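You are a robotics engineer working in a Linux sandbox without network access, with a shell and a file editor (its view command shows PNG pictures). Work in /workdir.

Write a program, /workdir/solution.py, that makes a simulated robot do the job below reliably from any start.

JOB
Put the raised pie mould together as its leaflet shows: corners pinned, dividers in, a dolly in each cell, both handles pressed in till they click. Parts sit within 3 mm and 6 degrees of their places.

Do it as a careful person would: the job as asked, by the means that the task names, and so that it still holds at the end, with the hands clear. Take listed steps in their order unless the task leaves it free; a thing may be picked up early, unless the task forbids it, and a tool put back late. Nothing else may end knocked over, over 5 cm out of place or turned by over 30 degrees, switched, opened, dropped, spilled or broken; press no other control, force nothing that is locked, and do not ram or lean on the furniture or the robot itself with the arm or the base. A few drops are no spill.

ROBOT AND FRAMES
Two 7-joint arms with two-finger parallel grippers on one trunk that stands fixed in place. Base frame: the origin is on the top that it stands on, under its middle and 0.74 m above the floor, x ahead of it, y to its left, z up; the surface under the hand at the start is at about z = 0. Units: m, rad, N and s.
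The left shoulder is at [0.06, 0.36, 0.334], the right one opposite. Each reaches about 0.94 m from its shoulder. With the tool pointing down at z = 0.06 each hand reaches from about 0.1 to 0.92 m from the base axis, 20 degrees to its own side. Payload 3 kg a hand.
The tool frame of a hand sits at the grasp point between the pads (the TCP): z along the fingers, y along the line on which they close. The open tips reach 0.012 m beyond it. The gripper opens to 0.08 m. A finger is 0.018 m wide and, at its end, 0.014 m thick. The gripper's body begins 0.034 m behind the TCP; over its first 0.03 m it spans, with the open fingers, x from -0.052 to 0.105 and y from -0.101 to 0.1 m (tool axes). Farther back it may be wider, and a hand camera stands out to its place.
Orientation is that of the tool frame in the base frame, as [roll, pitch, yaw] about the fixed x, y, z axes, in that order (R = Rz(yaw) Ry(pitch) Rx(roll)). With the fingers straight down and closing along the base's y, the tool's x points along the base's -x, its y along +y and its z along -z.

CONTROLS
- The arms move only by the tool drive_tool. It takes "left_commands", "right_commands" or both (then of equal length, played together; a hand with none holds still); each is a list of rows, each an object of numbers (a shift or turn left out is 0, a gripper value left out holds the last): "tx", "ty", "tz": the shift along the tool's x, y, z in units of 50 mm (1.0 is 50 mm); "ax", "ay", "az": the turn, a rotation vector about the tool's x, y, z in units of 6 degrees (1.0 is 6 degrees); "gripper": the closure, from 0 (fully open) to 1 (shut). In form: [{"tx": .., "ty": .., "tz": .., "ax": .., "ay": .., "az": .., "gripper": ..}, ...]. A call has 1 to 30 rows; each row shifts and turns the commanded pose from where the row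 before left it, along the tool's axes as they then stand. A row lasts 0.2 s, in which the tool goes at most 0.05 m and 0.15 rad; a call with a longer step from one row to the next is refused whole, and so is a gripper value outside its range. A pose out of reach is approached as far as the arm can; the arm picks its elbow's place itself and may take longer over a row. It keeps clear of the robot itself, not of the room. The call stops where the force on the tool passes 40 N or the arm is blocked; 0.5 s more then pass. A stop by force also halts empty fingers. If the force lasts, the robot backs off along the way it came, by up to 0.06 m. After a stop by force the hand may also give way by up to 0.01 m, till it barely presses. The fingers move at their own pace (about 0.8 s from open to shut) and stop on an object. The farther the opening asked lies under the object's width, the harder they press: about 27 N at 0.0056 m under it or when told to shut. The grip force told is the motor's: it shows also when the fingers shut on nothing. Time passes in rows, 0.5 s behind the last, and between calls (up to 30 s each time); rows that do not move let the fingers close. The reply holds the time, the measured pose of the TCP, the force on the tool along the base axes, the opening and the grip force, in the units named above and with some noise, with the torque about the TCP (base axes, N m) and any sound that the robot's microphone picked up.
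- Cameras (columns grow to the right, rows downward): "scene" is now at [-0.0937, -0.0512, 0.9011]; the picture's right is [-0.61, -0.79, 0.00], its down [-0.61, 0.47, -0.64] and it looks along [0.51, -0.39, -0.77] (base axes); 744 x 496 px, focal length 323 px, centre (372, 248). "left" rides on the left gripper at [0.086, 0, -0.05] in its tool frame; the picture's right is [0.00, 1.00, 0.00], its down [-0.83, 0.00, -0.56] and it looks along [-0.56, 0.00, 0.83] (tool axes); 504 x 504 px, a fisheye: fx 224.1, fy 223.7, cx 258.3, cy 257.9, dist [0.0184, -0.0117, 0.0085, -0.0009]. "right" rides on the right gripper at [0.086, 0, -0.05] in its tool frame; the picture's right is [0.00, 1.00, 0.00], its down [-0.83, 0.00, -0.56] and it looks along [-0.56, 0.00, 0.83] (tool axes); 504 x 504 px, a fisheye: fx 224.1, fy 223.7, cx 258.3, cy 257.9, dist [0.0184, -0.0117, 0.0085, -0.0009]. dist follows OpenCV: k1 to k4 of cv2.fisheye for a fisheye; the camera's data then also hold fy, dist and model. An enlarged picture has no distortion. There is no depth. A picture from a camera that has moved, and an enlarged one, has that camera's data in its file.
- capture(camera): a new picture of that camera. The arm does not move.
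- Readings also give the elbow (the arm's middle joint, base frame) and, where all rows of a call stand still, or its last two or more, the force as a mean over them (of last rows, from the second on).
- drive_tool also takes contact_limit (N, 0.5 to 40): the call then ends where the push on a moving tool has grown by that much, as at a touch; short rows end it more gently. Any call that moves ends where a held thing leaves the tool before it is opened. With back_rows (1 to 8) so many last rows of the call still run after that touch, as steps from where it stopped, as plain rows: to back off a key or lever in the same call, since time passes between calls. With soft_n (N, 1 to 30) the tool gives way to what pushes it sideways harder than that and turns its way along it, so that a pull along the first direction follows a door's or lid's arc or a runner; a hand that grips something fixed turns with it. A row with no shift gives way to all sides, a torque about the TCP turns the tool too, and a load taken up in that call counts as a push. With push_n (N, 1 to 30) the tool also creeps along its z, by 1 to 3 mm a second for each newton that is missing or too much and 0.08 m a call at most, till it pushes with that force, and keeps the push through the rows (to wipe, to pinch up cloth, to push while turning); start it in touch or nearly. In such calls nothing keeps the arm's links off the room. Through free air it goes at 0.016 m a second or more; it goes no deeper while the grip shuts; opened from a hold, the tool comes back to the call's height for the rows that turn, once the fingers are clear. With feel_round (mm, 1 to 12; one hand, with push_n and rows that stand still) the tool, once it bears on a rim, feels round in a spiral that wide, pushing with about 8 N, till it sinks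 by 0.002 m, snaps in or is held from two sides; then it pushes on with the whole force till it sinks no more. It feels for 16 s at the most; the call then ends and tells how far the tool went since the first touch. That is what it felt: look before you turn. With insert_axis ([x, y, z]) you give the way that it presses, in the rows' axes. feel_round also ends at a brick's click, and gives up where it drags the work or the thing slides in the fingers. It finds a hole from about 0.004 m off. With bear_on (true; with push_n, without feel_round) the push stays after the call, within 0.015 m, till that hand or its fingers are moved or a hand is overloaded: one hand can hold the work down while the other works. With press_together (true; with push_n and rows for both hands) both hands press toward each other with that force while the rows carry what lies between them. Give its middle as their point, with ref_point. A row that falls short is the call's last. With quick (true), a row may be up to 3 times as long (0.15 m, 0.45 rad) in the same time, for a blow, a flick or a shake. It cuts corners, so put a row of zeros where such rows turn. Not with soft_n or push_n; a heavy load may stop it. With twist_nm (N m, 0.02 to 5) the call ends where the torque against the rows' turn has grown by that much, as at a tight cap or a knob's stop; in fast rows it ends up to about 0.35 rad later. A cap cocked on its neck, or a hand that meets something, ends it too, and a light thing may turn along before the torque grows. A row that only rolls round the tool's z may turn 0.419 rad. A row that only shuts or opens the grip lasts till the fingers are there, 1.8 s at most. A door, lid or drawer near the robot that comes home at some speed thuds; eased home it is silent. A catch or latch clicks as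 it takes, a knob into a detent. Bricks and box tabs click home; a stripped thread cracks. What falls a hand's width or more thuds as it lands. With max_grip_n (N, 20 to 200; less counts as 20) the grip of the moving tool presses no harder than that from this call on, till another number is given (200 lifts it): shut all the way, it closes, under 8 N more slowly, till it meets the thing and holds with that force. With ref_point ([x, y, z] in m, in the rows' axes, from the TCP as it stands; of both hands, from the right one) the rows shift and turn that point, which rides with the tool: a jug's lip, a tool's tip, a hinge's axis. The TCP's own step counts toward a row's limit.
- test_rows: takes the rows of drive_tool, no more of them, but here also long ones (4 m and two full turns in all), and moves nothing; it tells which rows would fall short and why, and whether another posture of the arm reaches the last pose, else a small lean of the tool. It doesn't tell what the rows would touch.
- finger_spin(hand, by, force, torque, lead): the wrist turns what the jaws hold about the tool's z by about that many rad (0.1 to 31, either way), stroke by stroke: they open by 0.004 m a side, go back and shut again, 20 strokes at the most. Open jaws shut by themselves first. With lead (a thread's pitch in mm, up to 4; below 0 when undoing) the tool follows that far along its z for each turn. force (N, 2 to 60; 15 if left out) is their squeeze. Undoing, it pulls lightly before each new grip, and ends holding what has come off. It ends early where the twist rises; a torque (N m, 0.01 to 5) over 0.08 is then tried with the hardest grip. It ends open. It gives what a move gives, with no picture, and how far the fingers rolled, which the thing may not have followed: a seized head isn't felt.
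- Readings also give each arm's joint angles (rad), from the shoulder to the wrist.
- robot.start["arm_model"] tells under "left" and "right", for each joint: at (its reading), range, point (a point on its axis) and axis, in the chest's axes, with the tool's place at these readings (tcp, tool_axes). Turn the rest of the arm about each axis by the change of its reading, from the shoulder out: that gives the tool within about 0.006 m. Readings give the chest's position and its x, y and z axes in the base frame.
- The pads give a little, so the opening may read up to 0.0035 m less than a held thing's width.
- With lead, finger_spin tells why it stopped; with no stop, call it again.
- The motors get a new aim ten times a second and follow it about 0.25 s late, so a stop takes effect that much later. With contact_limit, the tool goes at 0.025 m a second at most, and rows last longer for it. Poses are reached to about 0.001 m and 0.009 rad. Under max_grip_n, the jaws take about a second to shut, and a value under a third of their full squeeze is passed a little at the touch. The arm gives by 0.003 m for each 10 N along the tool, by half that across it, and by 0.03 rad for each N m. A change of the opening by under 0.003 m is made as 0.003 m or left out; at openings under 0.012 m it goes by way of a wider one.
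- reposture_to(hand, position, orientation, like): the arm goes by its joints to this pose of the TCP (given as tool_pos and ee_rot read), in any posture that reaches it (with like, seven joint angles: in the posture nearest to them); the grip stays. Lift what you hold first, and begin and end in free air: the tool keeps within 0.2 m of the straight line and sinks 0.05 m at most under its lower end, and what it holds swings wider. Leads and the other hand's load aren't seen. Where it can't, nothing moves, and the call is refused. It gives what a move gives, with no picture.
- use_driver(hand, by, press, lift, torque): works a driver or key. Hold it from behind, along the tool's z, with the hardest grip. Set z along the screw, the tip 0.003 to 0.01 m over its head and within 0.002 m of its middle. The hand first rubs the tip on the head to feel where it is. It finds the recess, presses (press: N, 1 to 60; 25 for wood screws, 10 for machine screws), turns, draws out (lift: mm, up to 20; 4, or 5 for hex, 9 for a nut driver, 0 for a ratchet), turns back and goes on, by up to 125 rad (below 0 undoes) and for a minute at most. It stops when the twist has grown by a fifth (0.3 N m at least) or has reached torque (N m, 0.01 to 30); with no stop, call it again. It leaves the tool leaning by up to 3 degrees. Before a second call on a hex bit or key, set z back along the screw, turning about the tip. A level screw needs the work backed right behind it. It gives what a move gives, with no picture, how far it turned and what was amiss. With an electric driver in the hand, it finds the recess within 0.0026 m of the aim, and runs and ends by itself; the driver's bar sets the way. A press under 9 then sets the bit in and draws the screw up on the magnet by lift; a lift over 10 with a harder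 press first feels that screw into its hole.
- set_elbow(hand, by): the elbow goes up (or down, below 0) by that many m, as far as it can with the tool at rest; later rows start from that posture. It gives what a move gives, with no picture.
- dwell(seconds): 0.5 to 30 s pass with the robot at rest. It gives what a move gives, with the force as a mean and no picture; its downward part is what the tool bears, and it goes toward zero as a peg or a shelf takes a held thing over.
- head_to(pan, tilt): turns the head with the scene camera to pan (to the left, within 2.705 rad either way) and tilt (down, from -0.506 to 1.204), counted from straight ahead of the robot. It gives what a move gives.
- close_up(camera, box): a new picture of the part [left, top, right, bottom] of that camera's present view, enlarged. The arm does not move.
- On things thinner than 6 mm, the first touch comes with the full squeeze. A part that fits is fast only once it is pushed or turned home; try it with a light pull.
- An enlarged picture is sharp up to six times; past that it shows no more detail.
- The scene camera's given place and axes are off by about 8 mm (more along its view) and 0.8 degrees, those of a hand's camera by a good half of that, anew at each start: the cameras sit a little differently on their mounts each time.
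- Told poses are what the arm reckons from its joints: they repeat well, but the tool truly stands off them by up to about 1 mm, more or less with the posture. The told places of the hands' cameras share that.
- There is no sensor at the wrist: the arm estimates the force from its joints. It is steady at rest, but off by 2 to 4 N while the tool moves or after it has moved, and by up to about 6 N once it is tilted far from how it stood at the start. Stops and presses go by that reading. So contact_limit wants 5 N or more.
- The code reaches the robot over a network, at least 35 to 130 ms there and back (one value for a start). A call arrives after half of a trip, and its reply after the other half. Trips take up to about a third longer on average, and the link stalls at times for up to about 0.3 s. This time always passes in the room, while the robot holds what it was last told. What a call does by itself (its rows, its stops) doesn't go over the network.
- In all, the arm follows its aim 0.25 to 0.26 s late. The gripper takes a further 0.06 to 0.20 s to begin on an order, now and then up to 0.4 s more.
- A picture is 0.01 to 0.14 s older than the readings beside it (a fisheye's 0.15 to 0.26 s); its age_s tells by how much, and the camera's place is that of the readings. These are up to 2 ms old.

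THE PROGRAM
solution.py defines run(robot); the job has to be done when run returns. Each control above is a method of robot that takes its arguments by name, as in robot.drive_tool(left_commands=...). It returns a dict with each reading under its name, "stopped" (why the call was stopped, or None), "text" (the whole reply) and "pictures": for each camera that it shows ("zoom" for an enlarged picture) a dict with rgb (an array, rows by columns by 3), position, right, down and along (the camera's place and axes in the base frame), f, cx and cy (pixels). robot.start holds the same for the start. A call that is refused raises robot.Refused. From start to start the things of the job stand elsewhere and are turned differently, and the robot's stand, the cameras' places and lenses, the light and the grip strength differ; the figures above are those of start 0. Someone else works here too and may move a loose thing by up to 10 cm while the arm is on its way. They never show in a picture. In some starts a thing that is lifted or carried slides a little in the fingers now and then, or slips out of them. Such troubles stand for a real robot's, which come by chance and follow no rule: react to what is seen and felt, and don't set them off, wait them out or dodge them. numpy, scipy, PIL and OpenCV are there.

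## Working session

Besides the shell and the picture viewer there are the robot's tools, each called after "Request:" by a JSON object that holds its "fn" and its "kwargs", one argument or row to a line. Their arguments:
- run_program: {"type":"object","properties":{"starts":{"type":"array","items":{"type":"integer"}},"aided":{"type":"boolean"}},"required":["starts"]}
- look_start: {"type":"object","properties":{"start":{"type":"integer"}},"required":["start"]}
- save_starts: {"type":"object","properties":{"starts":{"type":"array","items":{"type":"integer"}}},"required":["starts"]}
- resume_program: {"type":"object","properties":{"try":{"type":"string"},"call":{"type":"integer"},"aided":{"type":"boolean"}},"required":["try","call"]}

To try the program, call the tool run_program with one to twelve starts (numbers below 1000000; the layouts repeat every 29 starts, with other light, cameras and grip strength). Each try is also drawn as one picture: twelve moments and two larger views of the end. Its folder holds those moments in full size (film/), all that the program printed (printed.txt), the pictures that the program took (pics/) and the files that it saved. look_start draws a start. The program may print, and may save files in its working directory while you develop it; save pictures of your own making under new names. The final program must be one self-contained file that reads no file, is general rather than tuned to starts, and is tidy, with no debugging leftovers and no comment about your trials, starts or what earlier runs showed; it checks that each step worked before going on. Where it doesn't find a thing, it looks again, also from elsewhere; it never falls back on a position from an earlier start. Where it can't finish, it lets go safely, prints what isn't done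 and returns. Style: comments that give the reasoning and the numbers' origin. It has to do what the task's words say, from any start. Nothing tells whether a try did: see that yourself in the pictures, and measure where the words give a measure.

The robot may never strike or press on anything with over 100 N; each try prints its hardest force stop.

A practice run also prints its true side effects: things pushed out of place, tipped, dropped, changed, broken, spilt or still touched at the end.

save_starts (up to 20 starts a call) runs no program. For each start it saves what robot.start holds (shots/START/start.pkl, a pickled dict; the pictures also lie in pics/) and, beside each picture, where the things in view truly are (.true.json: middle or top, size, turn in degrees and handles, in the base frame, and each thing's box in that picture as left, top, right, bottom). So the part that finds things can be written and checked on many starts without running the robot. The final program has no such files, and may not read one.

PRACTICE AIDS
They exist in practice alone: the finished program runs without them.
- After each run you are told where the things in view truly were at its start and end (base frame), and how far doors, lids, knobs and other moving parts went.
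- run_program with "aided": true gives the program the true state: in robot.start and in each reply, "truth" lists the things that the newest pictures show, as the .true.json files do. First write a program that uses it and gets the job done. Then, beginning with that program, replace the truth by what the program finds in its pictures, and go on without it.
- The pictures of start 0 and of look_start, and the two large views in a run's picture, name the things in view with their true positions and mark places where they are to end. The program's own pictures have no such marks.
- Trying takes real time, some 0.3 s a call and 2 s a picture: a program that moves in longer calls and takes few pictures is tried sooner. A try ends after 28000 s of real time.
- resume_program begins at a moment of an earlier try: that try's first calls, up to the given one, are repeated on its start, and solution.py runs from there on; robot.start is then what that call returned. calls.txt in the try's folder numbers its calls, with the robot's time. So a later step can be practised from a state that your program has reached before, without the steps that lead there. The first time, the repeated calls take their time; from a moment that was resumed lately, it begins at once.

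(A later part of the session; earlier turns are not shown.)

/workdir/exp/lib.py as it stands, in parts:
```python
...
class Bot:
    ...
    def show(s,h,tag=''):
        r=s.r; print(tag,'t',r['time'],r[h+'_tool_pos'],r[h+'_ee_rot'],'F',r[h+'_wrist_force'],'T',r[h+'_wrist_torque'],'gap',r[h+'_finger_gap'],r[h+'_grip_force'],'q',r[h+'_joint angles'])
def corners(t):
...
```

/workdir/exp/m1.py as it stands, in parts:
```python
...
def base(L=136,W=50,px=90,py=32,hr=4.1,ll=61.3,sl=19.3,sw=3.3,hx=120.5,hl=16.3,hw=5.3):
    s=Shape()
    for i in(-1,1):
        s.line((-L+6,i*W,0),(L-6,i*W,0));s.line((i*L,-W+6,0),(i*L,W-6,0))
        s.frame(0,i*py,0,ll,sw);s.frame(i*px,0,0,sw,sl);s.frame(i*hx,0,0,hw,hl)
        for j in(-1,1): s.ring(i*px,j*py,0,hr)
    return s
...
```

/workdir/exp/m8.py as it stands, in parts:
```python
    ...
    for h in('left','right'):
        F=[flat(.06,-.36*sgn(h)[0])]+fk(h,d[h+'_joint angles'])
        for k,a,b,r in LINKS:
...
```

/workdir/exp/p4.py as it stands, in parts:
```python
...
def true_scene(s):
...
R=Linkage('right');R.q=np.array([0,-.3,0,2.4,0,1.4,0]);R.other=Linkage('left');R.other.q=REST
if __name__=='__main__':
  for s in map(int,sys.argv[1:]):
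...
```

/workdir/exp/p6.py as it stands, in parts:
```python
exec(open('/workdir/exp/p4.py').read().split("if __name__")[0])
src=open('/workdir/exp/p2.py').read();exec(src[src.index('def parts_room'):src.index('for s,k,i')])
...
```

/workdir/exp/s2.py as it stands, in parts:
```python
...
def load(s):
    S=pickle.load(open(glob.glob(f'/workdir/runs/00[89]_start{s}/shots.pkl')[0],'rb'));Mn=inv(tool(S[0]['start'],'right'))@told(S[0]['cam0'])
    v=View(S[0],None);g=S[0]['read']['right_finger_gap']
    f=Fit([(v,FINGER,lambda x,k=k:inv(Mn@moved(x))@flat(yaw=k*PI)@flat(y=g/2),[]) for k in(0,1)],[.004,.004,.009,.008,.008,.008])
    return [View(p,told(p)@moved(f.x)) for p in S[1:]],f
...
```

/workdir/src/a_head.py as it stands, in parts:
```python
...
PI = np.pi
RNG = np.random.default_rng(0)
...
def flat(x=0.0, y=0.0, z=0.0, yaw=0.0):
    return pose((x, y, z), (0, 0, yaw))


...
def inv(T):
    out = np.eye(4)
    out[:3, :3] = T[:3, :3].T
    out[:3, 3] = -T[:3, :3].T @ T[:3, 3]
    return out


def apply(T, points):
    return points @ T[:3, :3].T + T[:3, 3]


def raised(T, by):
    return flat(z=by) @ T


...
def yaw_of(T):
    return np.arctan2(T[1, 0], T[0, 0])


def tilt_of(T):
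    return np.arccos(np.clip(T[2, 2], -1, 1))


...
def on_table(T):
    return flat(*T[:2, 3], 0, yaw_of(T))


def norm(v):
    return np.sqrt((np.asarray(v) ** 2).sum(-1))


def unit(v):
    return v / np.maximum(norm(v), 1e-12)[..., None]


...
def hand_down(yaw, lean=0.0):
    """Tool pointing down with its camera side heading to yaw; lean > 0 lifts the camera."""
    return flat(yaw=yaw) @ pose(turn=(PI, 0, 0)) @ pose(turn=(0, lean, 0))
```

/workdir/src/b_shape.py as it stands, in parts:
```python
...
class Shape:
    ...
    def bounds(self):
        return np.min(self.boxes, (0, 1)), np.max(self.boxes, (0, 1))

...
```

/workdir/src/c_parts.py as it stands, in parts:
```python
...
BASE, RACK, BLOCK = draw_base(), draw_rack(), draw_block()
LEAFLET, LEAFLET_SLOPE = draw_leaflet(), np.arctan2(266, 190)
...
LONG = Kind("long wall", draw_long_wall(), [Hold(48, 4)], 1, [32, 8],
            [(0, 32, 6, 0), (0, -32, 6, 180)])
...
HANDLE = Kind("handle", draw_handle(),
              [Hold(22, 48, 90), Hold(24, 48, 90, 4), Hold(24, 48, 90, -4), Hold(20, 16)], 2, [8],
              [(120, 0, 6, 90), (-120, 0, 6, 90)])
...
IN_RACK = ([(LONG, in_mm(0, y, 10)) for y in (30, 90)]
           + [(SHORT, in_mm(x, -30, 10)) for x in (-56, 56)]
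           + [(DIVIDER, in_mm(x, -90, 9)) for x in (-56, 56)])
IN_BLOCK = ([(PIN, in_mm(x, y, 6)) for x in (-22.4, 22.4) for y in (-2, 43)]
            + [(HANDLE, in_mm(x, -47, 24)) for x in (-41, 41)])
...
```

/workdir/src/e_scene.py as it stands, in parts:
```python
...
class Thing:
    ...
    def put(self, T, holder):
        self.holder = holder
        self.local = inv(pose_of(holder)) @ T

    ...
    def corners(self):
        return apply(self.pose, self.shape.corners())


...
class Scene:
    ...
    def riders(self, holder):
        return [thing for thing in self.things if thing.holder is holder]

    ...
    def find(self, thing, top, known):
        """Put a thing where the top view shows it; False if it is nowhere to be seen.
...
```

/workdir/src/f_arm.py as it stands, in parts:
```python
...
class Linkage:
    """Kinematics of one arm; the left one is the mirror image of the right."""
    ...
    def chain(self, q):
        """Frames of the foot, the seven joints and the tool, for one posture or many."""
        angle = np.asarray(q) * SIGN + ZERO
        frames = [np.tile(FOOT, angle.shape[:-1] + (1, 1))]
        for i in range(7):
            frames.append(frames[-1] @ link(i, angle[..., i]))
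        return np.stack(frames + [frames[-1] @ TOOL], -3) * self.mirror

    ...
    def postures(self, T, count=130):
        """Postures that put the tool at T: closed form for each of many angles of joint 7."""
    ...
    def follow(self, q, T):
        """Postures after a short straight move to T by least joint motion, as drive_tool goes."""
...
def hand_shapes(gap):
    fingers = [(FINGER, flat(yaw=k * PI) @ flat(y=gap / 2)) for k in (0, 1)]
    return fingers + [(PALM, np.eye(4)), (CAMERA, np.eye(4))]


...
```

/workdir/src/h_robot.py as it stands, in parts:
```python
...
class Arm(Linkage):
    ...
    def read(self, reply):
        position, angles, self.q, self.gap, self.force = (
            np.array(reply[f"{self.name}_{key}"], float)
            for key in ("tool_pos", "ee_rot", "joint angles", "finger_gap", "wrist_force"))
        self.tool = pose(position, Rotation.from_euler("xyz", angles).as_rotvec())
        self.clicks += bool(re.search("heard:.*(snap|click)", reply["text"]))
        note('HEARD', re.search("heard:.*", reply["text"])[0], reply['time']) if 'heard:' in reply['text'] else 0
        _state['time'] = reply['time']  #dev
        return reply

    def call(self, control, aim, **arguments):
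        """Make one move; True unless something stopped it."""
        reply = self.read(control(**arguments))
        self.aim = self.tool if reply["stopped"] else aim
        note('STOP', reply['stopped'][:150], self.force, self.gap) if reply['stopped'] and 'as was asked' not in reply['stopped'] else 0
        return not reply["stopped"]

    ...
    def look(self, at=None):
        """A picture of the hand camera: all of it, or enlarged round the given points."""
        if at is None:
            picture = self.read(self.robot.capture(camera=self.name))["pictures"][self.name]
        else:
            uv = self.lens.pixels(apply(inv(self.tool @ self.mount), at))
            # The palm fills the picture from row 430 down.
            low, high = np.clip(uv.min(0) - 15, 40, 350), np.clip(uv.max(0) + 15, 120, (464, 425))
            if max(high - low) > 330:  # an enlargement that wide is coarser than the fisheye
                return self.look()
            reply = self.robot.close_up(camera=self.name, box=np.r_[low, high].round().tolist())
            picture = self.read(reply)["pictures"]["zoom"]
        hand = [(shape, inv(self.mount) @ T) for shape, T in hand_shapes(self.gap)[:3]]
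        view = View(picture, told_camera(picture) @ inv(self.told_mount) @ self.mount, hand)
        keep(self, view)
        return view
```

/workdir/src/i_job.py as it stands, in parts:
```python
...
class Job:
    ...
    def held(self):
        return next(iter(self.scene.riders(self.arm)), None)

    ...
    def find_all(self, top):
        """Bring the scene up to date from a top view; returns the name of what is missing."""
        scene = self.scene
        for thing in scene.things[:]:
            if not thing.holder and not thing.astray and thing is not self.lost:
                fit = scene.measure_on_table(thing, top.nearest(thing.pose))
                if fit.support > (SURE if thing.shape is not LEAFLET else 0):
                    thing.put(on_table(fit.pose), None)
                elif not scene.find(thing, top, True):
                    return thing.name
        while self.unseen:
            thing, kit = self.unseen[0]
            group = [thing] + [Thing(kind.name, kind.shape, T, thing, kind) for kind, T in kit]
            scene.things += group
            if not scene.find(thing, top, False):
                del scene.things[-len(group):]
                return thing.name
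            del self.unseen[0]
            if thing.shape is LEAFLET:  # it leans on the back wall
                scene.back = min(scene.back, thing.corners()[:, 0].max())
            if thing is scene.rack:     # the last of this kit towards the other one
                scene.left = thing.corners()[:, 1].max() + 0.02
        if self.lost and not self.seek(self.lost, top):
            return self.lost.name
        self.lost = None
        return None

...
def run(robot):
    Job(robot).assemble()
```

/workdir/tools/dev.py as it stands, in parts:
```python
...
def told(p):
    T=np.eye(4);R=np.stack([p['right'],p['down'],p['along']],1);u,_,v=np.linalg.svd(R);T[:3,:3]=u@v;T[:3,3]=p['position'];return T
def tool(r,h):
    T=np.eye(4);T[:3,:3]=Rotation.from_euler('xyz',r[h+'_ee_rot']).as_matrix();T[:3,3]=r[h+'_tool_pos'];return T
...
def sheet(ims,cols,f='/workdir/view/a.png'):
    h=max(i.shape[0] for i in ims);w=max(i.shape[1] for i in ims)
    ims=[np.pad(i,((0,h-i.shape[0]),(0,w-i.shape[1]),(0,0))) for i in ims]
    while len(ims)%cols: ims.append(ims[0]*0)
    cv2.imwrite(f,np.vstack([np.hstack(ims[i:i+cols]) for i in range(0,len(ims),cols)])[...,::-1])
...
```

Request:
{"fn": "run_program", "kwargs": {
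  "starts": [38,52,41,34]
}}

```text
start 38: the program ran to its end; ended at 8 s after 5 calls; force stops 0; side effects: none; picture: runs/014_start38/film.png
truly, at the start (base frame, m): mould base middle [0.272, -0.398, 0.007], turned 175.0 degrees; long mould wall middle [0.351, -0.081, 0.044], turned -97.0 degrees; short mould wall middle [0.298, -0.018, 0.044], turned -97.0 degrees; copper divider middle [0.238, -0.011, 0.048], turned -97.0 degrees; long mould wall middle [0.41, -0.088, 0.044], turned -97.0 degrees; short mould wall middle [0.285, -0.129, 0.044], turned -97.0 degrees; copper divider middle [0.225, -0.122, 0.048], turned -97.0 degrees; corner pin middle [0.426, -0.525, 0.048], turned -89.0 degrees; corner pin middle [0.426, -0.568, 0.048], turned -89.0 degrees; corner pin middle [0.472, -0.523, 0.048], turned -89.0 degrees; corner pin middle [0.472, -0.567, 0.048], turned -89.0 degrees; pie dolly middle [0.19, -0.534, 0.045], turned -35.0 degrees; pie dolly middle [0.547, -0.598, 0.045], turned -131.0 degrees; pie dolly middle [0.29, -0.564, 0.045], turned -4.0 degrees; mould handle middle [0.381, -0.505, 0.043], turned 1.0 degrees; mould handle middle [0.382, -0.587, 0.043], turned 1.0 degrees
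truly, at the end (base frame, m): mould base middle [0.272, -0.398, 0.007], turned 175.0 degrees; long mould wall middle [0.351, -0.081, 0.044], turned -97.0 degrees; short mould wall middle [0.298, -0.018, 0.044], turned -97.0 degrees; copper divider middle [0.238, -0.011, 0.048], turned -97.0 degrees; long mould wall middle [0.41, -0.088, 0.044], turned -97.0 degrees; short mould wall middle [0.285, -0.129, 0.044], turned -97.0 degrees; copper divider middle [0.225, -0.122, 0.048], turned -97.0 degrees; corner pin middle [0.426, -0.525, 0.048], turned -89.0 degrees; corner pin middle [0.426, -0.568, 0.048], turned -89.0 degrees; corner pin middle [0.472, -0.523, 0.048], turned -89.0 degrees; corner pin middle [0.472, -0.567, 0.048], turned -89.0 degrees; pie dolly middle [0.19, -0.534, 0.045], turned -35.0 degrees; pie dolly middle [0.547, -0.598, 0.045], turned -131.0 degrees; pie dolly middle [0.29, -0.564, 0.045], turned -4.0 degrees; mould handle middle [0.381, -0.505, 0.043], turned 1.0 degrees; mould handle middle [0.382, -0.587, 0.043], turned 1.0 degrees
picture_from_above(-0.42)
    ~~~~~~~~~~~~~~~~~~~~~~~^^^^^^^
  File "solution.py", line 1505, in picture_from_above
    return [self.arm.look()] if self.visit(poses) else []
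            ~~~~~~~~~~~~~^^
  File "solution.py", line 1366, in look
    picture = self.read(self.robot.capture(camera=self.name))["pictures"][self.name]
              ~~~~~~~~~^^^^^^^^^^^^^^^^^^^^^^^^^^^^^^^^^^^^^^
  File "solution.py", line 1312, in read
    position, angles, self.q, self.gap, self.force = (
    ^^^^^^^^^^^^^^^^^^^^^^^^^^^^^^^^^^^^^^^^^^^^^^
  File "solution.py", line 1313, in <genexpr>
    np.array(reply[f"{self.name}_{key}"], float)
             ~~~~~^^^^^^^^^^^^^^^^^^^^^^
KeyError: 'right_tool_pos'

start 52: the program ran to its end; ended at 6 s after 5 calls; force stops 0; side effects: none; picture: runs/014_start52/film.png
truly, at the start (base frame, m): mould base middle [0.354, -0.098, 0.007], turned 7.0 degrees; long mould wall middle [0.323, 0.09, 0.044], turned -88.0 degrees; short mould wall middle [0.26, 0.144, 0.044], turned -88.0 degrees; copper divider middle [0.2, 0.141, 0.048], turned -88.0 degrees; long mould wall middle [0.383, 0.093, 0.044], turned -88.0 degrees; short mould wall middle [0.265, 0.032, 0.044], turned -88.0 degrees; copper divider middle [0.205, 0.029, 0.048], turned -88.0 degrees; corner pin middle [0.344, -0.451, 0.048], turned -81.0 degrees; corner pin middle [0.349, -0.494, 0.048], turned -81.0 degrees; corner pin middle [0.39, -0.443, 0.048], turned -81.0 degrees; corner pin middle [0.395, -0.486, 0.048], turned -81.0 degrees; pie dolly middle [0.152, -0.212, 0.045], turned -2.0 degrees; pie dolly middle [0.296, -0.282, 0.045], turned -178.0 degrees; pie dolly middle [0.144, -0.509, 0.045], turned 146.0 degrees; mould handle middle [0.297, -0.438, 0.043], turned 9.0 degrees; mould handle middle [0.309, -0.519, 0.043], turned 9.0 degrees
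truly, at the end (base frame, m): mould base middle [0.354, -0.098, 0.007], turned 7.0 degrees; long mould wall middle [0.323, 0.09, 0.044], turned -88.0 degrees; short mould wall middle [0.26, 0.144, 0.044], turned -88.0 degrees; copper divider middle [0.2, 0.141, 0.048], turned -88.0 degrees; long mould wall middle [0.383, 0.093, 0.044], turned -88.0 degrees; short mould wall middle [0.265, 0.032, 0.044], turned -88.0 degrees; copper divider middle [0.205, 0.029, 0.048], turned -88.0 degrees; corner pin middle [0.344, -0.451, 0.048], turned -81.0 degrees; corner pin middle [0.349, -0.494, 0.048], turned -81.0 degrees; corner pin middle [0.39, -0.443, 0.048], turned -81.0 degrees; corner pin middle [0.395, -0.486, 0.048], turned -81.0 degrees; pie dolly middle [0.152, -0.212, 0.045], turned -2.0 degrees; pie dolly middle [0.296, -0.282, 0.045], turned -178.0 degrees; pie dolly middle [0.144, -0.509, 0.045], turned 146.0 degrees; mould handle middle [0.297, -0.438, 0.043], turned 9.0 degrees; mould handle middle [0.309, -0.519, 0.043], turned 9.0 degrees
picture_from_above(-0.42)
    ~~~~~~~~~~~~~~~~~~~~~~~^^^^^^^
  File "solution.py", line 1505, in picture_from_above
    return [self.arm.look()] if self.visit(poses) else []
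            ~~~~~~~~~~~~~^^
  File "solution.py", line 1366, in look
    picture = self.read(self.robot.capture(camera=self.name))["pictures"][self.name]
              ~~~~~~~~~^^^^^^^^^^^^^^^^^^^^^^^^^^^^^^^^^^^^^^
  File "solution.py", line 1312, in read
    position, angles, self.q, self.gap, self.force = (
    ^^^^^^^^^^^^^^^^^^^^^^^^^^^^^^^^^^^^^^^^^^^^^^
  File "solution.py", line 1313, in <genexpr>
    np.array(reply[f"{self.name}_{key}"], float)
             ~~~~~^^^^^^^^^^^^^^^^^^^^^^
KeyError: 'right_tool_pos'

start 41: the program ran to its end; ended at 7 s after 5 calls; force stops 0; side effects: none; picture: runs/014_start41/film.png
truly, at the start (base frame, m): mould base middle [0.148, -0.677, 0.007], turned 118.0 degrees; long mould wall middle [0.346, -0.211, 0.044], turned -93.0 degrees; short mould wall middle [0.29, -0.152, 0.044], turned -93.0 degrees; copper divider middle [0.23, -0.149, 0.048], turned -93.0 degrees; long mould wall middle [0.406, -0.215, 0.044], turned -93.0 degrees; short mould wall middle [0.283, -0.264, 0.044], turned -93.0 degrees; copper divider middle [0.224, -0.261, 0.048], turned -93.0 degrees; corner pin middle [0.39, -0.731, 0.048], turned -91.0 degrees; corner pin middle [0.388, -0.774, 0.048], turned -91.0 degrees; corner pin middle [0.436, -0.731, 0.048], turned -91.0 degrees; corner pin middle [0.435, -0.774, 0.048], turned -91.0 degrees; pie dolly middle [0.259, -0.456, 0.045], turned 167.0 degrees; pie dolly middle [0.326, -0.545, 0.045], turned 99.0 degrees; pie dolly middle [0.398, -0.636, 0.045], turned -147.0 degrees; mould handle middle [0.345, -0.71, 0.043], turned -1.0 degrees; mould handle middle [0.344, -0.792, 0.043], turned -1.0 degrees
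truly, at the end (base frame, m): mould base middle [0.148, -0.677, 0.007], turned 118.0 degrees; long mould wall middle [0.346, -0.211, 0.044], turned -93.0 degrees; short mould wall middle [0.29, -0.152, 0.044], turned -93.0 degrees; copper divider middle [0.23, -0.149, 0.048], turned -93.0 degrees; long mould wall middle [0.406, -0.215, 0.044], turned -93.0 degrees; short mould wall middle [0.283, -0.264, 0.044], turned -93.0 degrees; copper divider middle [0.224, -0.261, 0.048], turned -93.0 degrees; corner pin middle [0.39, -0.731, 0.048], turned -91.0 degrees; corner pin middle [0.388, -0.774, 0.048], turned -91.0 degrees; corner pin middle [0.436, -0.731, 0.048], turned -91.0 degrees; corner pin middle [0.435, -0.774, 0.048], turned -91.0 degrees; pie dolly middle [0.259, -0.456, 0.045], turned 167.0 degrees; pie dolly middle [0.326, -0.545, 0.045], turned 99.0 degrees; pie dolly middle [0.398, -0.636, 0.045], turned -147.0 degrees; mould handle middle [0.345, -0.71, 0.043], turned -1.0 degrees; mould handle middle [0.344, -0.792, 0.043], turned -1.0 degrees
picture_from_above(-0.42)
    ~~~~~~~~~~~~~~~~~~~~~~~^^^^^^^
  File "solution.py", line 1505, in picture_from_above
    return [self.arm.look()] if self.visit(poses) else []
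            ~~~~~~~~~~~~~^^
  File "solution.py", line 1366, in look
    picture = self.read(self.robot.capture(camera=self.name))["pictures"][self.name]
              ~~~~~~~~~^^^^^^^^^^^^^^^^^^^^^^^^^^^^^^^^^^^^^^
  File "solution.py", line 1312, in read
    position, angles, self.q, self.gap, self.force = (
    ^^^^^^^^^^^^^^^^^^^^^^^^^^^^^^^^^^^^^^^^^^^^^^
  File "solution.py", line 1313, in <genexpr>
    np.array(reply[f"{self.name}_{key}"], float)
             ~~~~~^^^^^^^^^^^^^^^^^^^^^^
KeyError: 'right_tool_pos'

start 34: the program ran to its end; ended at 7 s after 5 calls; force stops 0; side effects: none; picture: runs/014_start34/film.png
truly, at the start (base frame, m): mould base middle [0.33, -0.205, 0.007], turned -90.0 degrees; long mould wall middle [0.409, 0.062, 0.044], turned -94.0 degrees; short mould wall middle [0.353, 0.123, 0.044], turned -94.0 degrees; copper divider middle [0.293, 0.127, 0.048], turned -94.0 degrees; long mould wall middle [0.468, 0.057, 0.044], turned -94.0 degrees; short mould wall middle [0.344, 0.011, 0.044], turned -94.0 degrees; copper divider middle [0.285, 0.016, 0.048], turned -94.0 degrees; corner pin middle [0.374, -0.464, 0.048], turned -97.0 degrees; corner pin middle [0.368, -0.507, 0.048], turned -97.0 degrees; corner pin middle [0.42, -0.469, 0.048], turned -97.0 degrees; corner pin middle [0.414, -0.512, 0.048], turned -97.0 degrees; pie dolly middle [0.199, -0.164, 0.045], turned 170.0 degrees; pie dolly middle [0.203, -0.236, 0.045], turned -117.0 degrees; pie dolly middle [0.239, -0.477, 0.045], turned 109.0 degrees; mould handle middle [0.332, -0.44, 0.043], turned -7.0 degrees; mould handle middle [0.322, -0.521, 0.043], turned -7.0 degrees
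truly, at the end (base frame, m): mould base middle [0.33, -0.205, 0.007], turned -90.0 degrees; long mould wall middle [0.409, 0.062, 0.044], turned -94.0 degrees; short mould wall middle [0.353, 0.123, 0.044], turned -94.0 degrees; copper divider middle [0.293, 0.127, 0.048], turned -94.0 degrees; long mould wall middle [0.468, 0.057, 0.044], turned -94.0 degrees; short mould wall middle [0.344, 0.011, 0.044], turned -94.0 degrees; copper divider middle [0.285, 0.016, 0.048], turned -94.0 degrees; corner pin middle [0.374, -0.464, 0.048], turned -97.0 degrees; corner pin middle [0.368, -0.507, 0.048], turned -97.0 degrees; corner pin middle [0.42, -0.469, 0.048], turned -97.0 degrees; corner pin middle [0.414, -0.512, 0.048], turned -97.0 degrees; pie dolly middle [0.199, -0.164, 0.045], turned 170.0 degrees; pie dolly middle [0.203, -0.236, 0.045], turned -117.0 degrees; pie dolly middle [0.239, -0.477, 0.045], turned 109.0 degrees; mould handle middle [0.332, -0.44, 0.043], turned -7.0 degrees; mould handle middle [0.322, -0.521, 0.043], turned -7.0 degrees
picture_from_above(-0.42)
    ~~~~~~~~~~~~~~~~~~~~~~~^^^^^^^
  File "solution.py", line 1505, in picture_from_above
    return [self.arm.look()] if self.visit(poses) else []
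            ~~~~~~~~~~~~~^^
  File "solution.py", line 1366, in look
    picture = self.read(self.robot.capture(camera=self.name))["pictures"][self.name]
              ~~~~~~~~~^^^^^^^^^^^^^^^^^^^^^^^^^^^^^^^^^^^^^^
  File "solution.py", line 1312, in read
    position, angles, self.q, self.gap, self.force = (
    ^^^^^^^^^^^^^^^^^^^^^^^^^^^^^^^^^^^^^^^^^^^^^^
  File "solution.py", line 1313, in <genexpr>
    np.array(reply[f"{self.name}_{key}"], float)
             ~~~~~^^^^^^^^^^^^^^^^^^^^^^
KeyError: 'right_tool_pos'
```

```bash
cd /workdir && export OMP_NUM_THREADS=1 && python - <<'E'
s=open('src/h_robot.py').read()
s=s.replace('picture = self.read(self.robot.capture(camera=self.name))["pictures"][self.name]','picture = self.robot.capture(camera=self.name)["pictures"][self.name]')
s=s.replace('picture = self.read(reply)["pictures"]["zoom"]','picture = reply["pictures"]["zoom"]')
s=s.replace("        return reply\n","").replace("        reply = self.read(control(**arguments))\n","        reply = control(**arguments)\n        self.read(reply)\n")
open('src/h_robot.py','w').write(s)
E
cat > tools/mock.py <<'E'
"""mock.py LAYOUT [event ...]: kinematic stand-in to catch errors. events: move:NAME:NPIC:dx:dy  drop:NTAKE:x:y:yaw:rest  slide:NTAKE"""
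import os
exec(open('/workdir/exp/p4.py').read().split("if __name__")[0])
_state={};_log=open(f'/tmp/mock{sys.argv[1]}.txt','w')
def note(*a): print(*a,file=_log,flush=True)
COL={'leaflet':(215,212,205),'base':(185,185,185),'rack':(170,120,75),'block':(170,120,75),'dolly':(175,125,80),'pin':(170,135,40),'handle':(35,35,35),'divider':(150,85,55)}
class Mock:
    class Refused(Exception): pass
    def __init__(s,n,ev):
        s.start=pickle.load(open(f'/workdir/shots/{n}/start.pkl','rb'));s.sc=true_scene(n);s.ev=[e.split(':') for e in ev]
        s.L={h:Linkage(h) for h in('left','right')};s.q={h:np.array(s.start[h+'_joint angles']) for h in s.L};s.gap=.08;s.held=None;s.t=0;s.f=0;s.npic=s.ntake=0;s.snapped=[]
        s.aim=s.pose;s.mount=inv(tool(s.start,'right'))@told(s.start['pictures']['right']);s.start.update(s.reply())
    pose=property(lambda s:s.L['right'].chain(s.q['right'])[8])
    def reply(s,stopped=None,text=''):
        s.t+=1;r=dict(stopped=stopped,text=text,time=s.t)
        for h in s.L:
            T=s.L[h].chain(s.q[h])[8];r.update({h+'_tool_pos':T[:3,3],h+'_ee_rot':Rotation.from_matrix(T[:3,:3]).as_euler('xyz'),h+'_joint angles':s.q[h],h+'_finger_gap':s.gap,h+'_wrist_force':[0,0,s.f]})
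        return r
    def reposture_to(s,hand,position,orientation,like):
        s.q[hand]=np.array(like);s.aim=s.pose
        for e in s.ev[:]:
            if e[0]=='slide' and int(e[1])==s.ntake and s.held: s.held.local=pose((.004,0,.005),(0,.15,0))@s.held.local;s.ev.remove(e)
            if e[0]=='drop' and int(e[1])==s.ntake and s.held:
                s.held.put(flat(*map(float,e[2:4]),0,float(e[4]))@s.held.kind.rests[int(e[5])],None);s.held=None;s.gap=0.;s.ev.remove(e);return s.reply('left the tool')
        return s.reply()
    def goto(s,T): s.q['right']=s.L['right'].follow(s.q['right'][None],T)[0]
    def drive_tool(s,right_commands,contact_limit=None,**k):
        assert 1<=len(right_commands)<=30;s.f=0
        for r in right_commands:
            v=np.array([r.get(k,0) for k in('tx','ty','tz','ax','ay','az')]);assert norm(v[:3])<=1 and norm(v[3:])*np.radians(6)<=.15,v
            s.aim=s.aim@pose(v[:3]*.05,v[3:]*np.radians(6));s.goto(s.aim);p=s.held
            if p and s.src is s.sc.base and abs(p.pose[2,3]-s.was[2,3])<.003: s.sc.base.put(on_table(p.pose@inv(s.was)),None)
            elif p:
                s.src=None;h,T=s.spot(p);d=T[2,3]-p.pose[2,3] if h else -apply(p.pose,p.shape.points)[:,2].min()-.003
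                if d>0:
                    s.goto(raised(s.aim,d));s.f=3300*d
                    if contact_limit and s.f>contact_limit: s.aim=s.pose;s.f=0;return s.reply('as was asked')
                    if p.kind is HANDLE and s.f>18 and p not in s.snapped: s.snapped.append(p);return s.reply(None,'heard: snap')
            if 'gripper' in r:
                g=(1-r['gripper'])*.08
                if p and g>s.gap:
                    h,T=s.spot(p);s.held=None;e=norm((p.pose-T)[:3,3])
                    if e>.0015: print('   released',p.name,'%.1f mm off'%(e*1000))
                    p.put(T,h)
                s.gap=g
                if g==0:
                    ys=np.linspace(-.04,.04,321);P=apply(s.pose,np.c_[0*ys,ys,0*ys+.003])
                    for t in s.sc.things:
                        Q=apply(inv(t.pose),P);m=np.any([(Q@pl[:,:3].T+pl[:,3]<0).all(1) for pl in t.shape.solids],0)
                        if t.kind and m.any() and abs(ys[m].mean())<.006:
                            s.held,s.src,s.was=t,t.holder,t.local;t.put(t.pose,s);t.local=flat(y=-ys[m].mean())@t.local;s.gap=np.ptp(ys[m]);s.ntake+=1
        return s.reply()
    def spot(s,p):
        c=[(s.sc.base,T) for T in p.kind.places]+[(h,T) for h,kit in((s.sc.rack,IN_RACK),(s.sc.block,IN_BLOCK)) for k,T in kit if k is p.kind]
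        for h,T in c:
            T=h.pose@T;n=2*PI/(p.kind.turns or 1000) if p.kind is not LONG else PI
            if norm((T-p.pose)[:2,3])<.006: return h,T@flat(yaw=n*round(yaw_of(inv(T)@p.pose)/n))
        return None,on_table(p.pose) if tilt_of(p.pose)<.2 else p.pose
    def rays(s,u,v):
        d=s.start['pictures']['right'];x,y=(u+.5-d['cx'])/d['f'],(v+.5-d['cy'])/d['fy'];r=np.hypot(x,y)+1e-9;a=r
        for _ in range(4): a=r/np.polyval([*d['dist'][::-1],1],a*a)
        return np.stack([x/r*np.sin(a),y/r*np.sin(a),np.cos(a)],-1)
    def shoot(s,C,D,pic):
        s.npic+=1
        for e in s.ev:
            if e[0]=='move' and int(e[2])==s.npic: t=max((t for t in s.sc.things if t.name==e[1] and not t.holder),key=lambda t:t.pose[1,3]);t.put(flat(*map(float,e[3:5]))@t.pose@flat(yaw=.2),None)
        D=(D.reshape(-1,3)@C[:3,:3].T).astype('f4');e=C[:3,3];z=np.where(D[:,2]<-.01,-e[2]/np.minimum(D[:,2],-.01),9);im=np.where((e[1]+z*D[:,1]<s.sc.side)[:,None],70.,np.full((len(D),3),125.))
        for sh,T,c in [(t.shape,t.pose,COL.get(t.name,(70,70,74))) for t in s.sc.things]+[(sh,s.pose@T,(45,45,45)) for sh,T in hand_shapes(s.gap)[:3]]:
            lo,hi=sh.bounds();m=apply(T,(lo+hi)/2)-e;I=np.flatnonzero(m@m-np.maximum(D@m,0)**2<norm(hi-lo)**2/4);d=D[I]@T[:3,:3];o=apply(inv(T),e)
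            for pl in sh.solids:
                rate=d@pl[:,:3].T+1e-9;t=-(pl[:,:3]@o+pl[:,3])/rate;en=np.where(rate<0,t,0);k=en.argmax(1);en=en.max(1);hit=(en<np.where(rate>0,t,9).min(1))&(en<z[I])&(en>0)
                z[I[hit]]=en[hit];im[I[hit]]=np.outer(.75+pl[k[hit],:3]@T[:3,:3].T@[.13,.05,.27],c)
                if sh in(BASE,RACK,BLOCK):
                    uv=np.rint((o+d[hit]*en[hit,None])[:,:2]*5000+750).astype(int);im[I[hit]]*=SLOT[sh][uv[:,1],uv[:,0],None]
        im=cv2.GaussianBlur(im.reshape(504,504,3),(0,0),.7)+RNG.normal(size=(504,504,3))
        return {**pic,'rgb':im.clip(0,255).astype(np.uint8),'position':C[:3,3],'right':C[:3,0],'down':C[:3,1],'along':C[:3,2]}
    def capture(s,camera): return {'pictures':{camera:s.shoot(s.pose@s.mount,s.rays(*np.meshgrid(*[np.arange(504.)]*2)),s.start['pictures']['right'])}}
    def close_up(s,camera,box):
        assert box[2]>box[0]+10 and box[3]>box[1]+10,box
        a=s.rays(np.mean(box[::2]),np.mean(box[1::2]));r=unit(np.cross([0,1,0],a));Q=np.eye(4);Q[:3,:3]=np.c_[r,np.cross(a,r),a];f=252/np.tan(max(box[2]-box[0],box[3]-box[1])/448)
        u,v=np.meshgrid(*[np.arange(504)-251.5]*2);return {'pictures':{'zoom':s.shoot(s.pose@s.mount@Q,unit(np.stack([u,v,f+0*u],-1)),dict(f=f,cx=252,cy=252))}}
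SLOT={}
for sh in(BASE,RACK,BLOCK):
    m=np.zeros((1500,1500),np.uint8);P=sh.points[(abs(sh.points[:,:2])<sh.bounds()[1][:2]-.002).all(1),:2];uv=np.rint(P*5000+750).astype(np.int32);m[uv[:,1],uv[:,0]]=1
    lab=cv2.connectedComponents(cv2.dilate(m,np.ones((13,13))))[1][uv[:,1],uv[:,0]];SLOT[sh]=np.ones((1500,1500),'f4')
    for k in set(lab): cv2.fillConvexPoly(SLOT[sh],cv2.convexHull(uv[lab==k]),.4)
if __name__=='__main__':
    m=Mock(int(sys.argv[1]),sys.argv[2:]);t=time.time();run(m)
    print(sys.argv[1:],'on base',len(m.sc.riders(m.sc.base)),'snapped',len(m.snapped),'calls',m.t,'pics',m.npic,'%.0fs'%(time.time()-t))
E
(timeout 560 python tools/mock.py 9 slide:4 move:rack:8:0.03:0.04 > /tmp/a.txt 2>&1 &  timeout 560 python tools/mock.py 23 move:base:15:-0.03:-0.02 > /tmp/b.txt 2>&1; wait); tail -n 12 /tmp/a.txt /tmp/b.txt; tail -n 5 /tmp/mock9.txt /tmp/mock23.txt
```

```text
==> /tmp/a.txt <==
  File "/workdir/tools/mock.py", line 88, in <module>
    m=Mock(int(sys.argv[1]),sys.argv[2:]);t=time.time();run(m)
                                                        ~~~^^^
  File "/workdir/src/i_job.py", line 417, in run
    Job(robot).assemble()
    ~~~~~~~~~~~~~~~~~~~^^
  File "/workdir/src/i_job.py", line 407, in assemble
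    self.persist(self.prepare)
    ~~~~~~~~~~~~^^^^^^^^^^^^^^
  File "/workdir/src/i_job.py", line 383, in persist
    raise Trouble(trouble)
Trouble: the leaflet is not to be seen

==> /tmp/b.txt <==
  File "/workdir/tools/mock.py", line 88, in <module>
    m=Mock(int(sys.argv[1]),sys.argv[2:]);t=time.time();run(m)
                                                        ~~~^^^
  File "/workdir/src/i_job.py", line 417, in run
    Job(robot).assemble()
    ~~~~~~~~~~~~~~~~~~~^^
  File "/workdir/src/i_job.py", line 407, in assemble
    self.persist(self.prepare)
    ~~~~~~~~~~~~^^^^^^^^^^^^^^
  File "/workdir/src/i_job.py", line 383, in persist
    raise Trouble(trouble)
Trouble: the leaflet is not to be seen
==> /tmp/mock9.txt <==
   fit leaflet  [-0.2 -3.4  0.   0.1  0.   3.7] sup 0.06 n 40
      score 0.33
   fit leaflet  [ 1.1  0.   0.   0.   0.  -2. ] sup 0.10 n 32
      score 0.33
find leaflet 0 [0. 0.] 0.0

==> /tmp/mock23.txt <==
   fit leaflet  [0.4 2.7 0.6 0.2 0.  0.3] sup 0.57 n 193
      score 0.37
   fit leaflet  [ 3.9  1.2 -0.  -0.2  0.1  0.1] sup 0.09 n 216
      score 0.35
find leaflet 0 [0. 0.] 0.0
```

```bash
cd /workdir && export OMP_NUM_THREADS=1 && sed -i "s/'leaflet':(215,212,205)/'leaflet':(300,298,290)/" tools/mock.py && (timeout 570 python tools/mock.py 9 slide:4 move:rack:9:0.03:0.04 > /tmp/a.txt 2>&1 &  timeout 570 python tools/mock.py 23 move:base:16:-0.03:-0.02 > /tmp/b.txt 2>&1; wait); tail -n 7 /tmp/a.txt /tmp/b.txt; tail -n 5 /tmp/mock9.txt /tmp/mock23.txt
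```

```text
==> /tmp/a.txt <==
    ~~~~~~~~~~~~~~~~~~~^^
  File "/workdir/src/i_job.py", line 407, in assemble
    self.persist(self.prepare)
    ~~~~~~~~~~~~^^^^^^^^^^^^^^
  File "/workdir/src/i_job.py", line 383, in persist
    raise Trouble(trouble)
Trouble: the leaflet is not to be seen

==> /tmp/b.txt <==
    ~~~~~~~~~~~~~~~~~~~^^
  File "/workdir/src/i_job.py", line 407, in assemble
    self.persist(self.prepare)
    ~~~~~~~~~~~~^^^^^^^^^^^^^^
  File "/workdir/src/i_job.py", line 383, in persist
    raise Trouble(trouble)
Trouble: the leaflet is not to be seen
==> /tmp/mock9.txt <==
   fit leaflet  [ 3.7 -0.4  0.   0.   0.  -1.2] sup 0.06 n 81
      score 0.33
   fit leaflet  [  0.7  -0.1  -0.1   0.2   0.  -15. ] sup 0.06 n 227
      score 0.32
find leaflet 0 [0. 0.] 0.0

==> /tmp/mock23.txt <==
   fit leaflet  [ 1.4  0.1  0.   0.2  0.  -7.5] sup 0.09 n 79
      score 0.36
   fit leaflet  [0. 0. 0. 0. 0. 0.] sup 0.00 n 0
      score 0.36
find leaflet 0 [0. 0.] 0.0
```

```bash
cd /workdir && export OMP_NUM_THREADS=1 && head -22 /tmp/mock9.txt; python - <<'E'
import sys;sys.argv=['m','99']
exec(open('/workdir/tools/mock.py').read().split("if __name__=='__main__':\n    m=")[0])
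m=Mock(9,[]);m.q['right']=R.postures(flat(0.42,-.3,0.34) @ hand_down(PI, 0.3))[0]
sheet([m.capture('right')['pictures']['right']['rgb']],1)
E
```

```text
route 0
route 0
route 0
calibrate [  0.6   3.2 -10.3  -1.6   1.5   2.7   0.    0.    0.    0. ] 0.1488852257386741 [0.15 0.13]
route 0
route 0
route 0
side -0.685 0.72
   fit leaflet  [3.4 3.7 0.4 0.4 0.  0.7] sup 0.21 n 198
      score 0.97
   fit leaflet  [ 3.6  0.4  0.1  0.   0.1 -1.3] sup 0.03 n 124
      score 0.63
   fit leaflet  [ 4.2 -7.8 -0.1 -0.   0.  -5. ] sup 0.29 n 197
      score 0.58
   fit leaflet  [ 3.8  0.3  0.1 -0.   0.  -4.2] sup 0.08 n 215
      score 0.58
   fit leaflet  [-1.1  1.5  0.  -0.1 -0.  -0.4] sup 0.01 n 153
      score 0.57
find leaflet 1.179410375713273 [ 0.515 -0.312] -89.96192954727064
   fit leaflet  [ 3.6  0.4  0.1  0.   0.1 -1.4] sup 0.03 n 124
      score 0.63
   fit leaflet  [ 9.6 -8.4  0.4 -0.2  0.2 -7.8] sup 0.12 n 177
```

View /workdir/view/a.png

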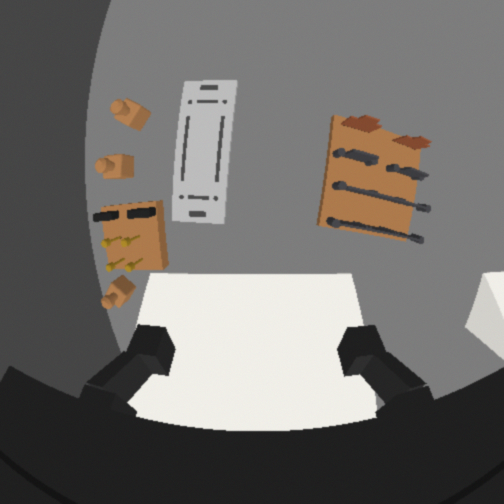

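```bash
cd /workdir && export OMP_NUM_THREADS=1 && python - <<'E'
s=open('tools/mock.py').read()
s=s.replace("SLOT={}\n","_cal=Job.calibrate;Job.calibrate=lambda s,f,v,sp:_cal(s,f,v,np.full(6,.01))\nSLOT={}\n")
open('tools/mock.py','w').write(s)
s=open('src/i_job.py').read()
s=s.replace('''            if not scene.find(thing, top, False):
                del scene.things[-len(group):]
                return thing.name
            del self.unseen[0]
            if thing.shape is LEAFLET:  # it leans on the back wall
                scene.back = min(scene.back, thing.corners()[:, 0].max())
            if thing is scene.rack:     # the last of this kit towards the other one
                scene.left = thing.corners()[:, 1].max() + 0.02
''','''            if not scene.find(thing, top, False):
                del scene.things[-len(group):]
                if thing.shape is not LEAFLET or not scene.things:  # the other kit's may be far off
                    return thing.name
            elif thing.shape is LEAFLET:  # it leans on the back wall
                scene.back = min(scene.back, thing.corners()[:, 0].max())
            elif thing is scene.rack:     # the last of this kit towards the other one
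                scene.left = thing.corners()[:, 1].max() + 0.02
            del self.unseen[0]
''')
open('src/i_job.py','w').write(s)
E
(timeout 570 python tools/mock.py 9 slide:4 move:rack:9:0.03:0.04 > /tmp/a.txt 2>&1 &  timeout 570 python tools/mock.py 23 move:base:16:-0.03:-0.02 > /tmp/b.txt 2>&1; wait); tail -n 7 /tmp/a.txt /tmp/b.txt; tail -n 5 /tmp/mock9.txt /tmp/mock23.txt
```

```text
==> /tmp/a.txt <==
Starting a step again: the rack is not where it was.
['9', 'slide:4', 'move:rack:9:0.03:0.04'] on base 15 snapped 2 calls 319 pics 99 184s

==> /tmp/b.txt <==
    Job(robot).assemble()
    ~~~~~~~~~~~~~~~~~~~^^
  File "/workdir/src/i_job.py", line 411, in assemble
    part = self.persist(lambda: self.move_part(kind))
  File "/workdir/src/i_job.py", line 384, in persist
    raise Trouble(trouble)
Trouble: the fingers shut to 53.5 mm on the dolly
==> /tmp/mock9.txt <==
   press 0.04086991844499621 [ 0.     0.    14.039] 1
HEARD heard: snap 314
   press 0.04086991844149454 [ 0.     0.    20.639] 2
   fit handle  [ 0.   0.6 -0.4  6.4  0.3  1.7] sup 0.87 n 161
route 488

==> /tmp/mock23.txt <==
route 42
   fit dolly  [-0.  -0.1 -0.2  0.8 -1.2 -3.3] sup 0.71 n 524
   fit dolly  [0.1 0.1 0.1 0.6 0.4 0.8] sup 0.82 n 483
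      miss [-0.  0.  0.] lag [0. 0.] [-0. -0. -0.] [0. 0. 0.]
   gap 0.053500000000000006 [0. 0. 0.]
```

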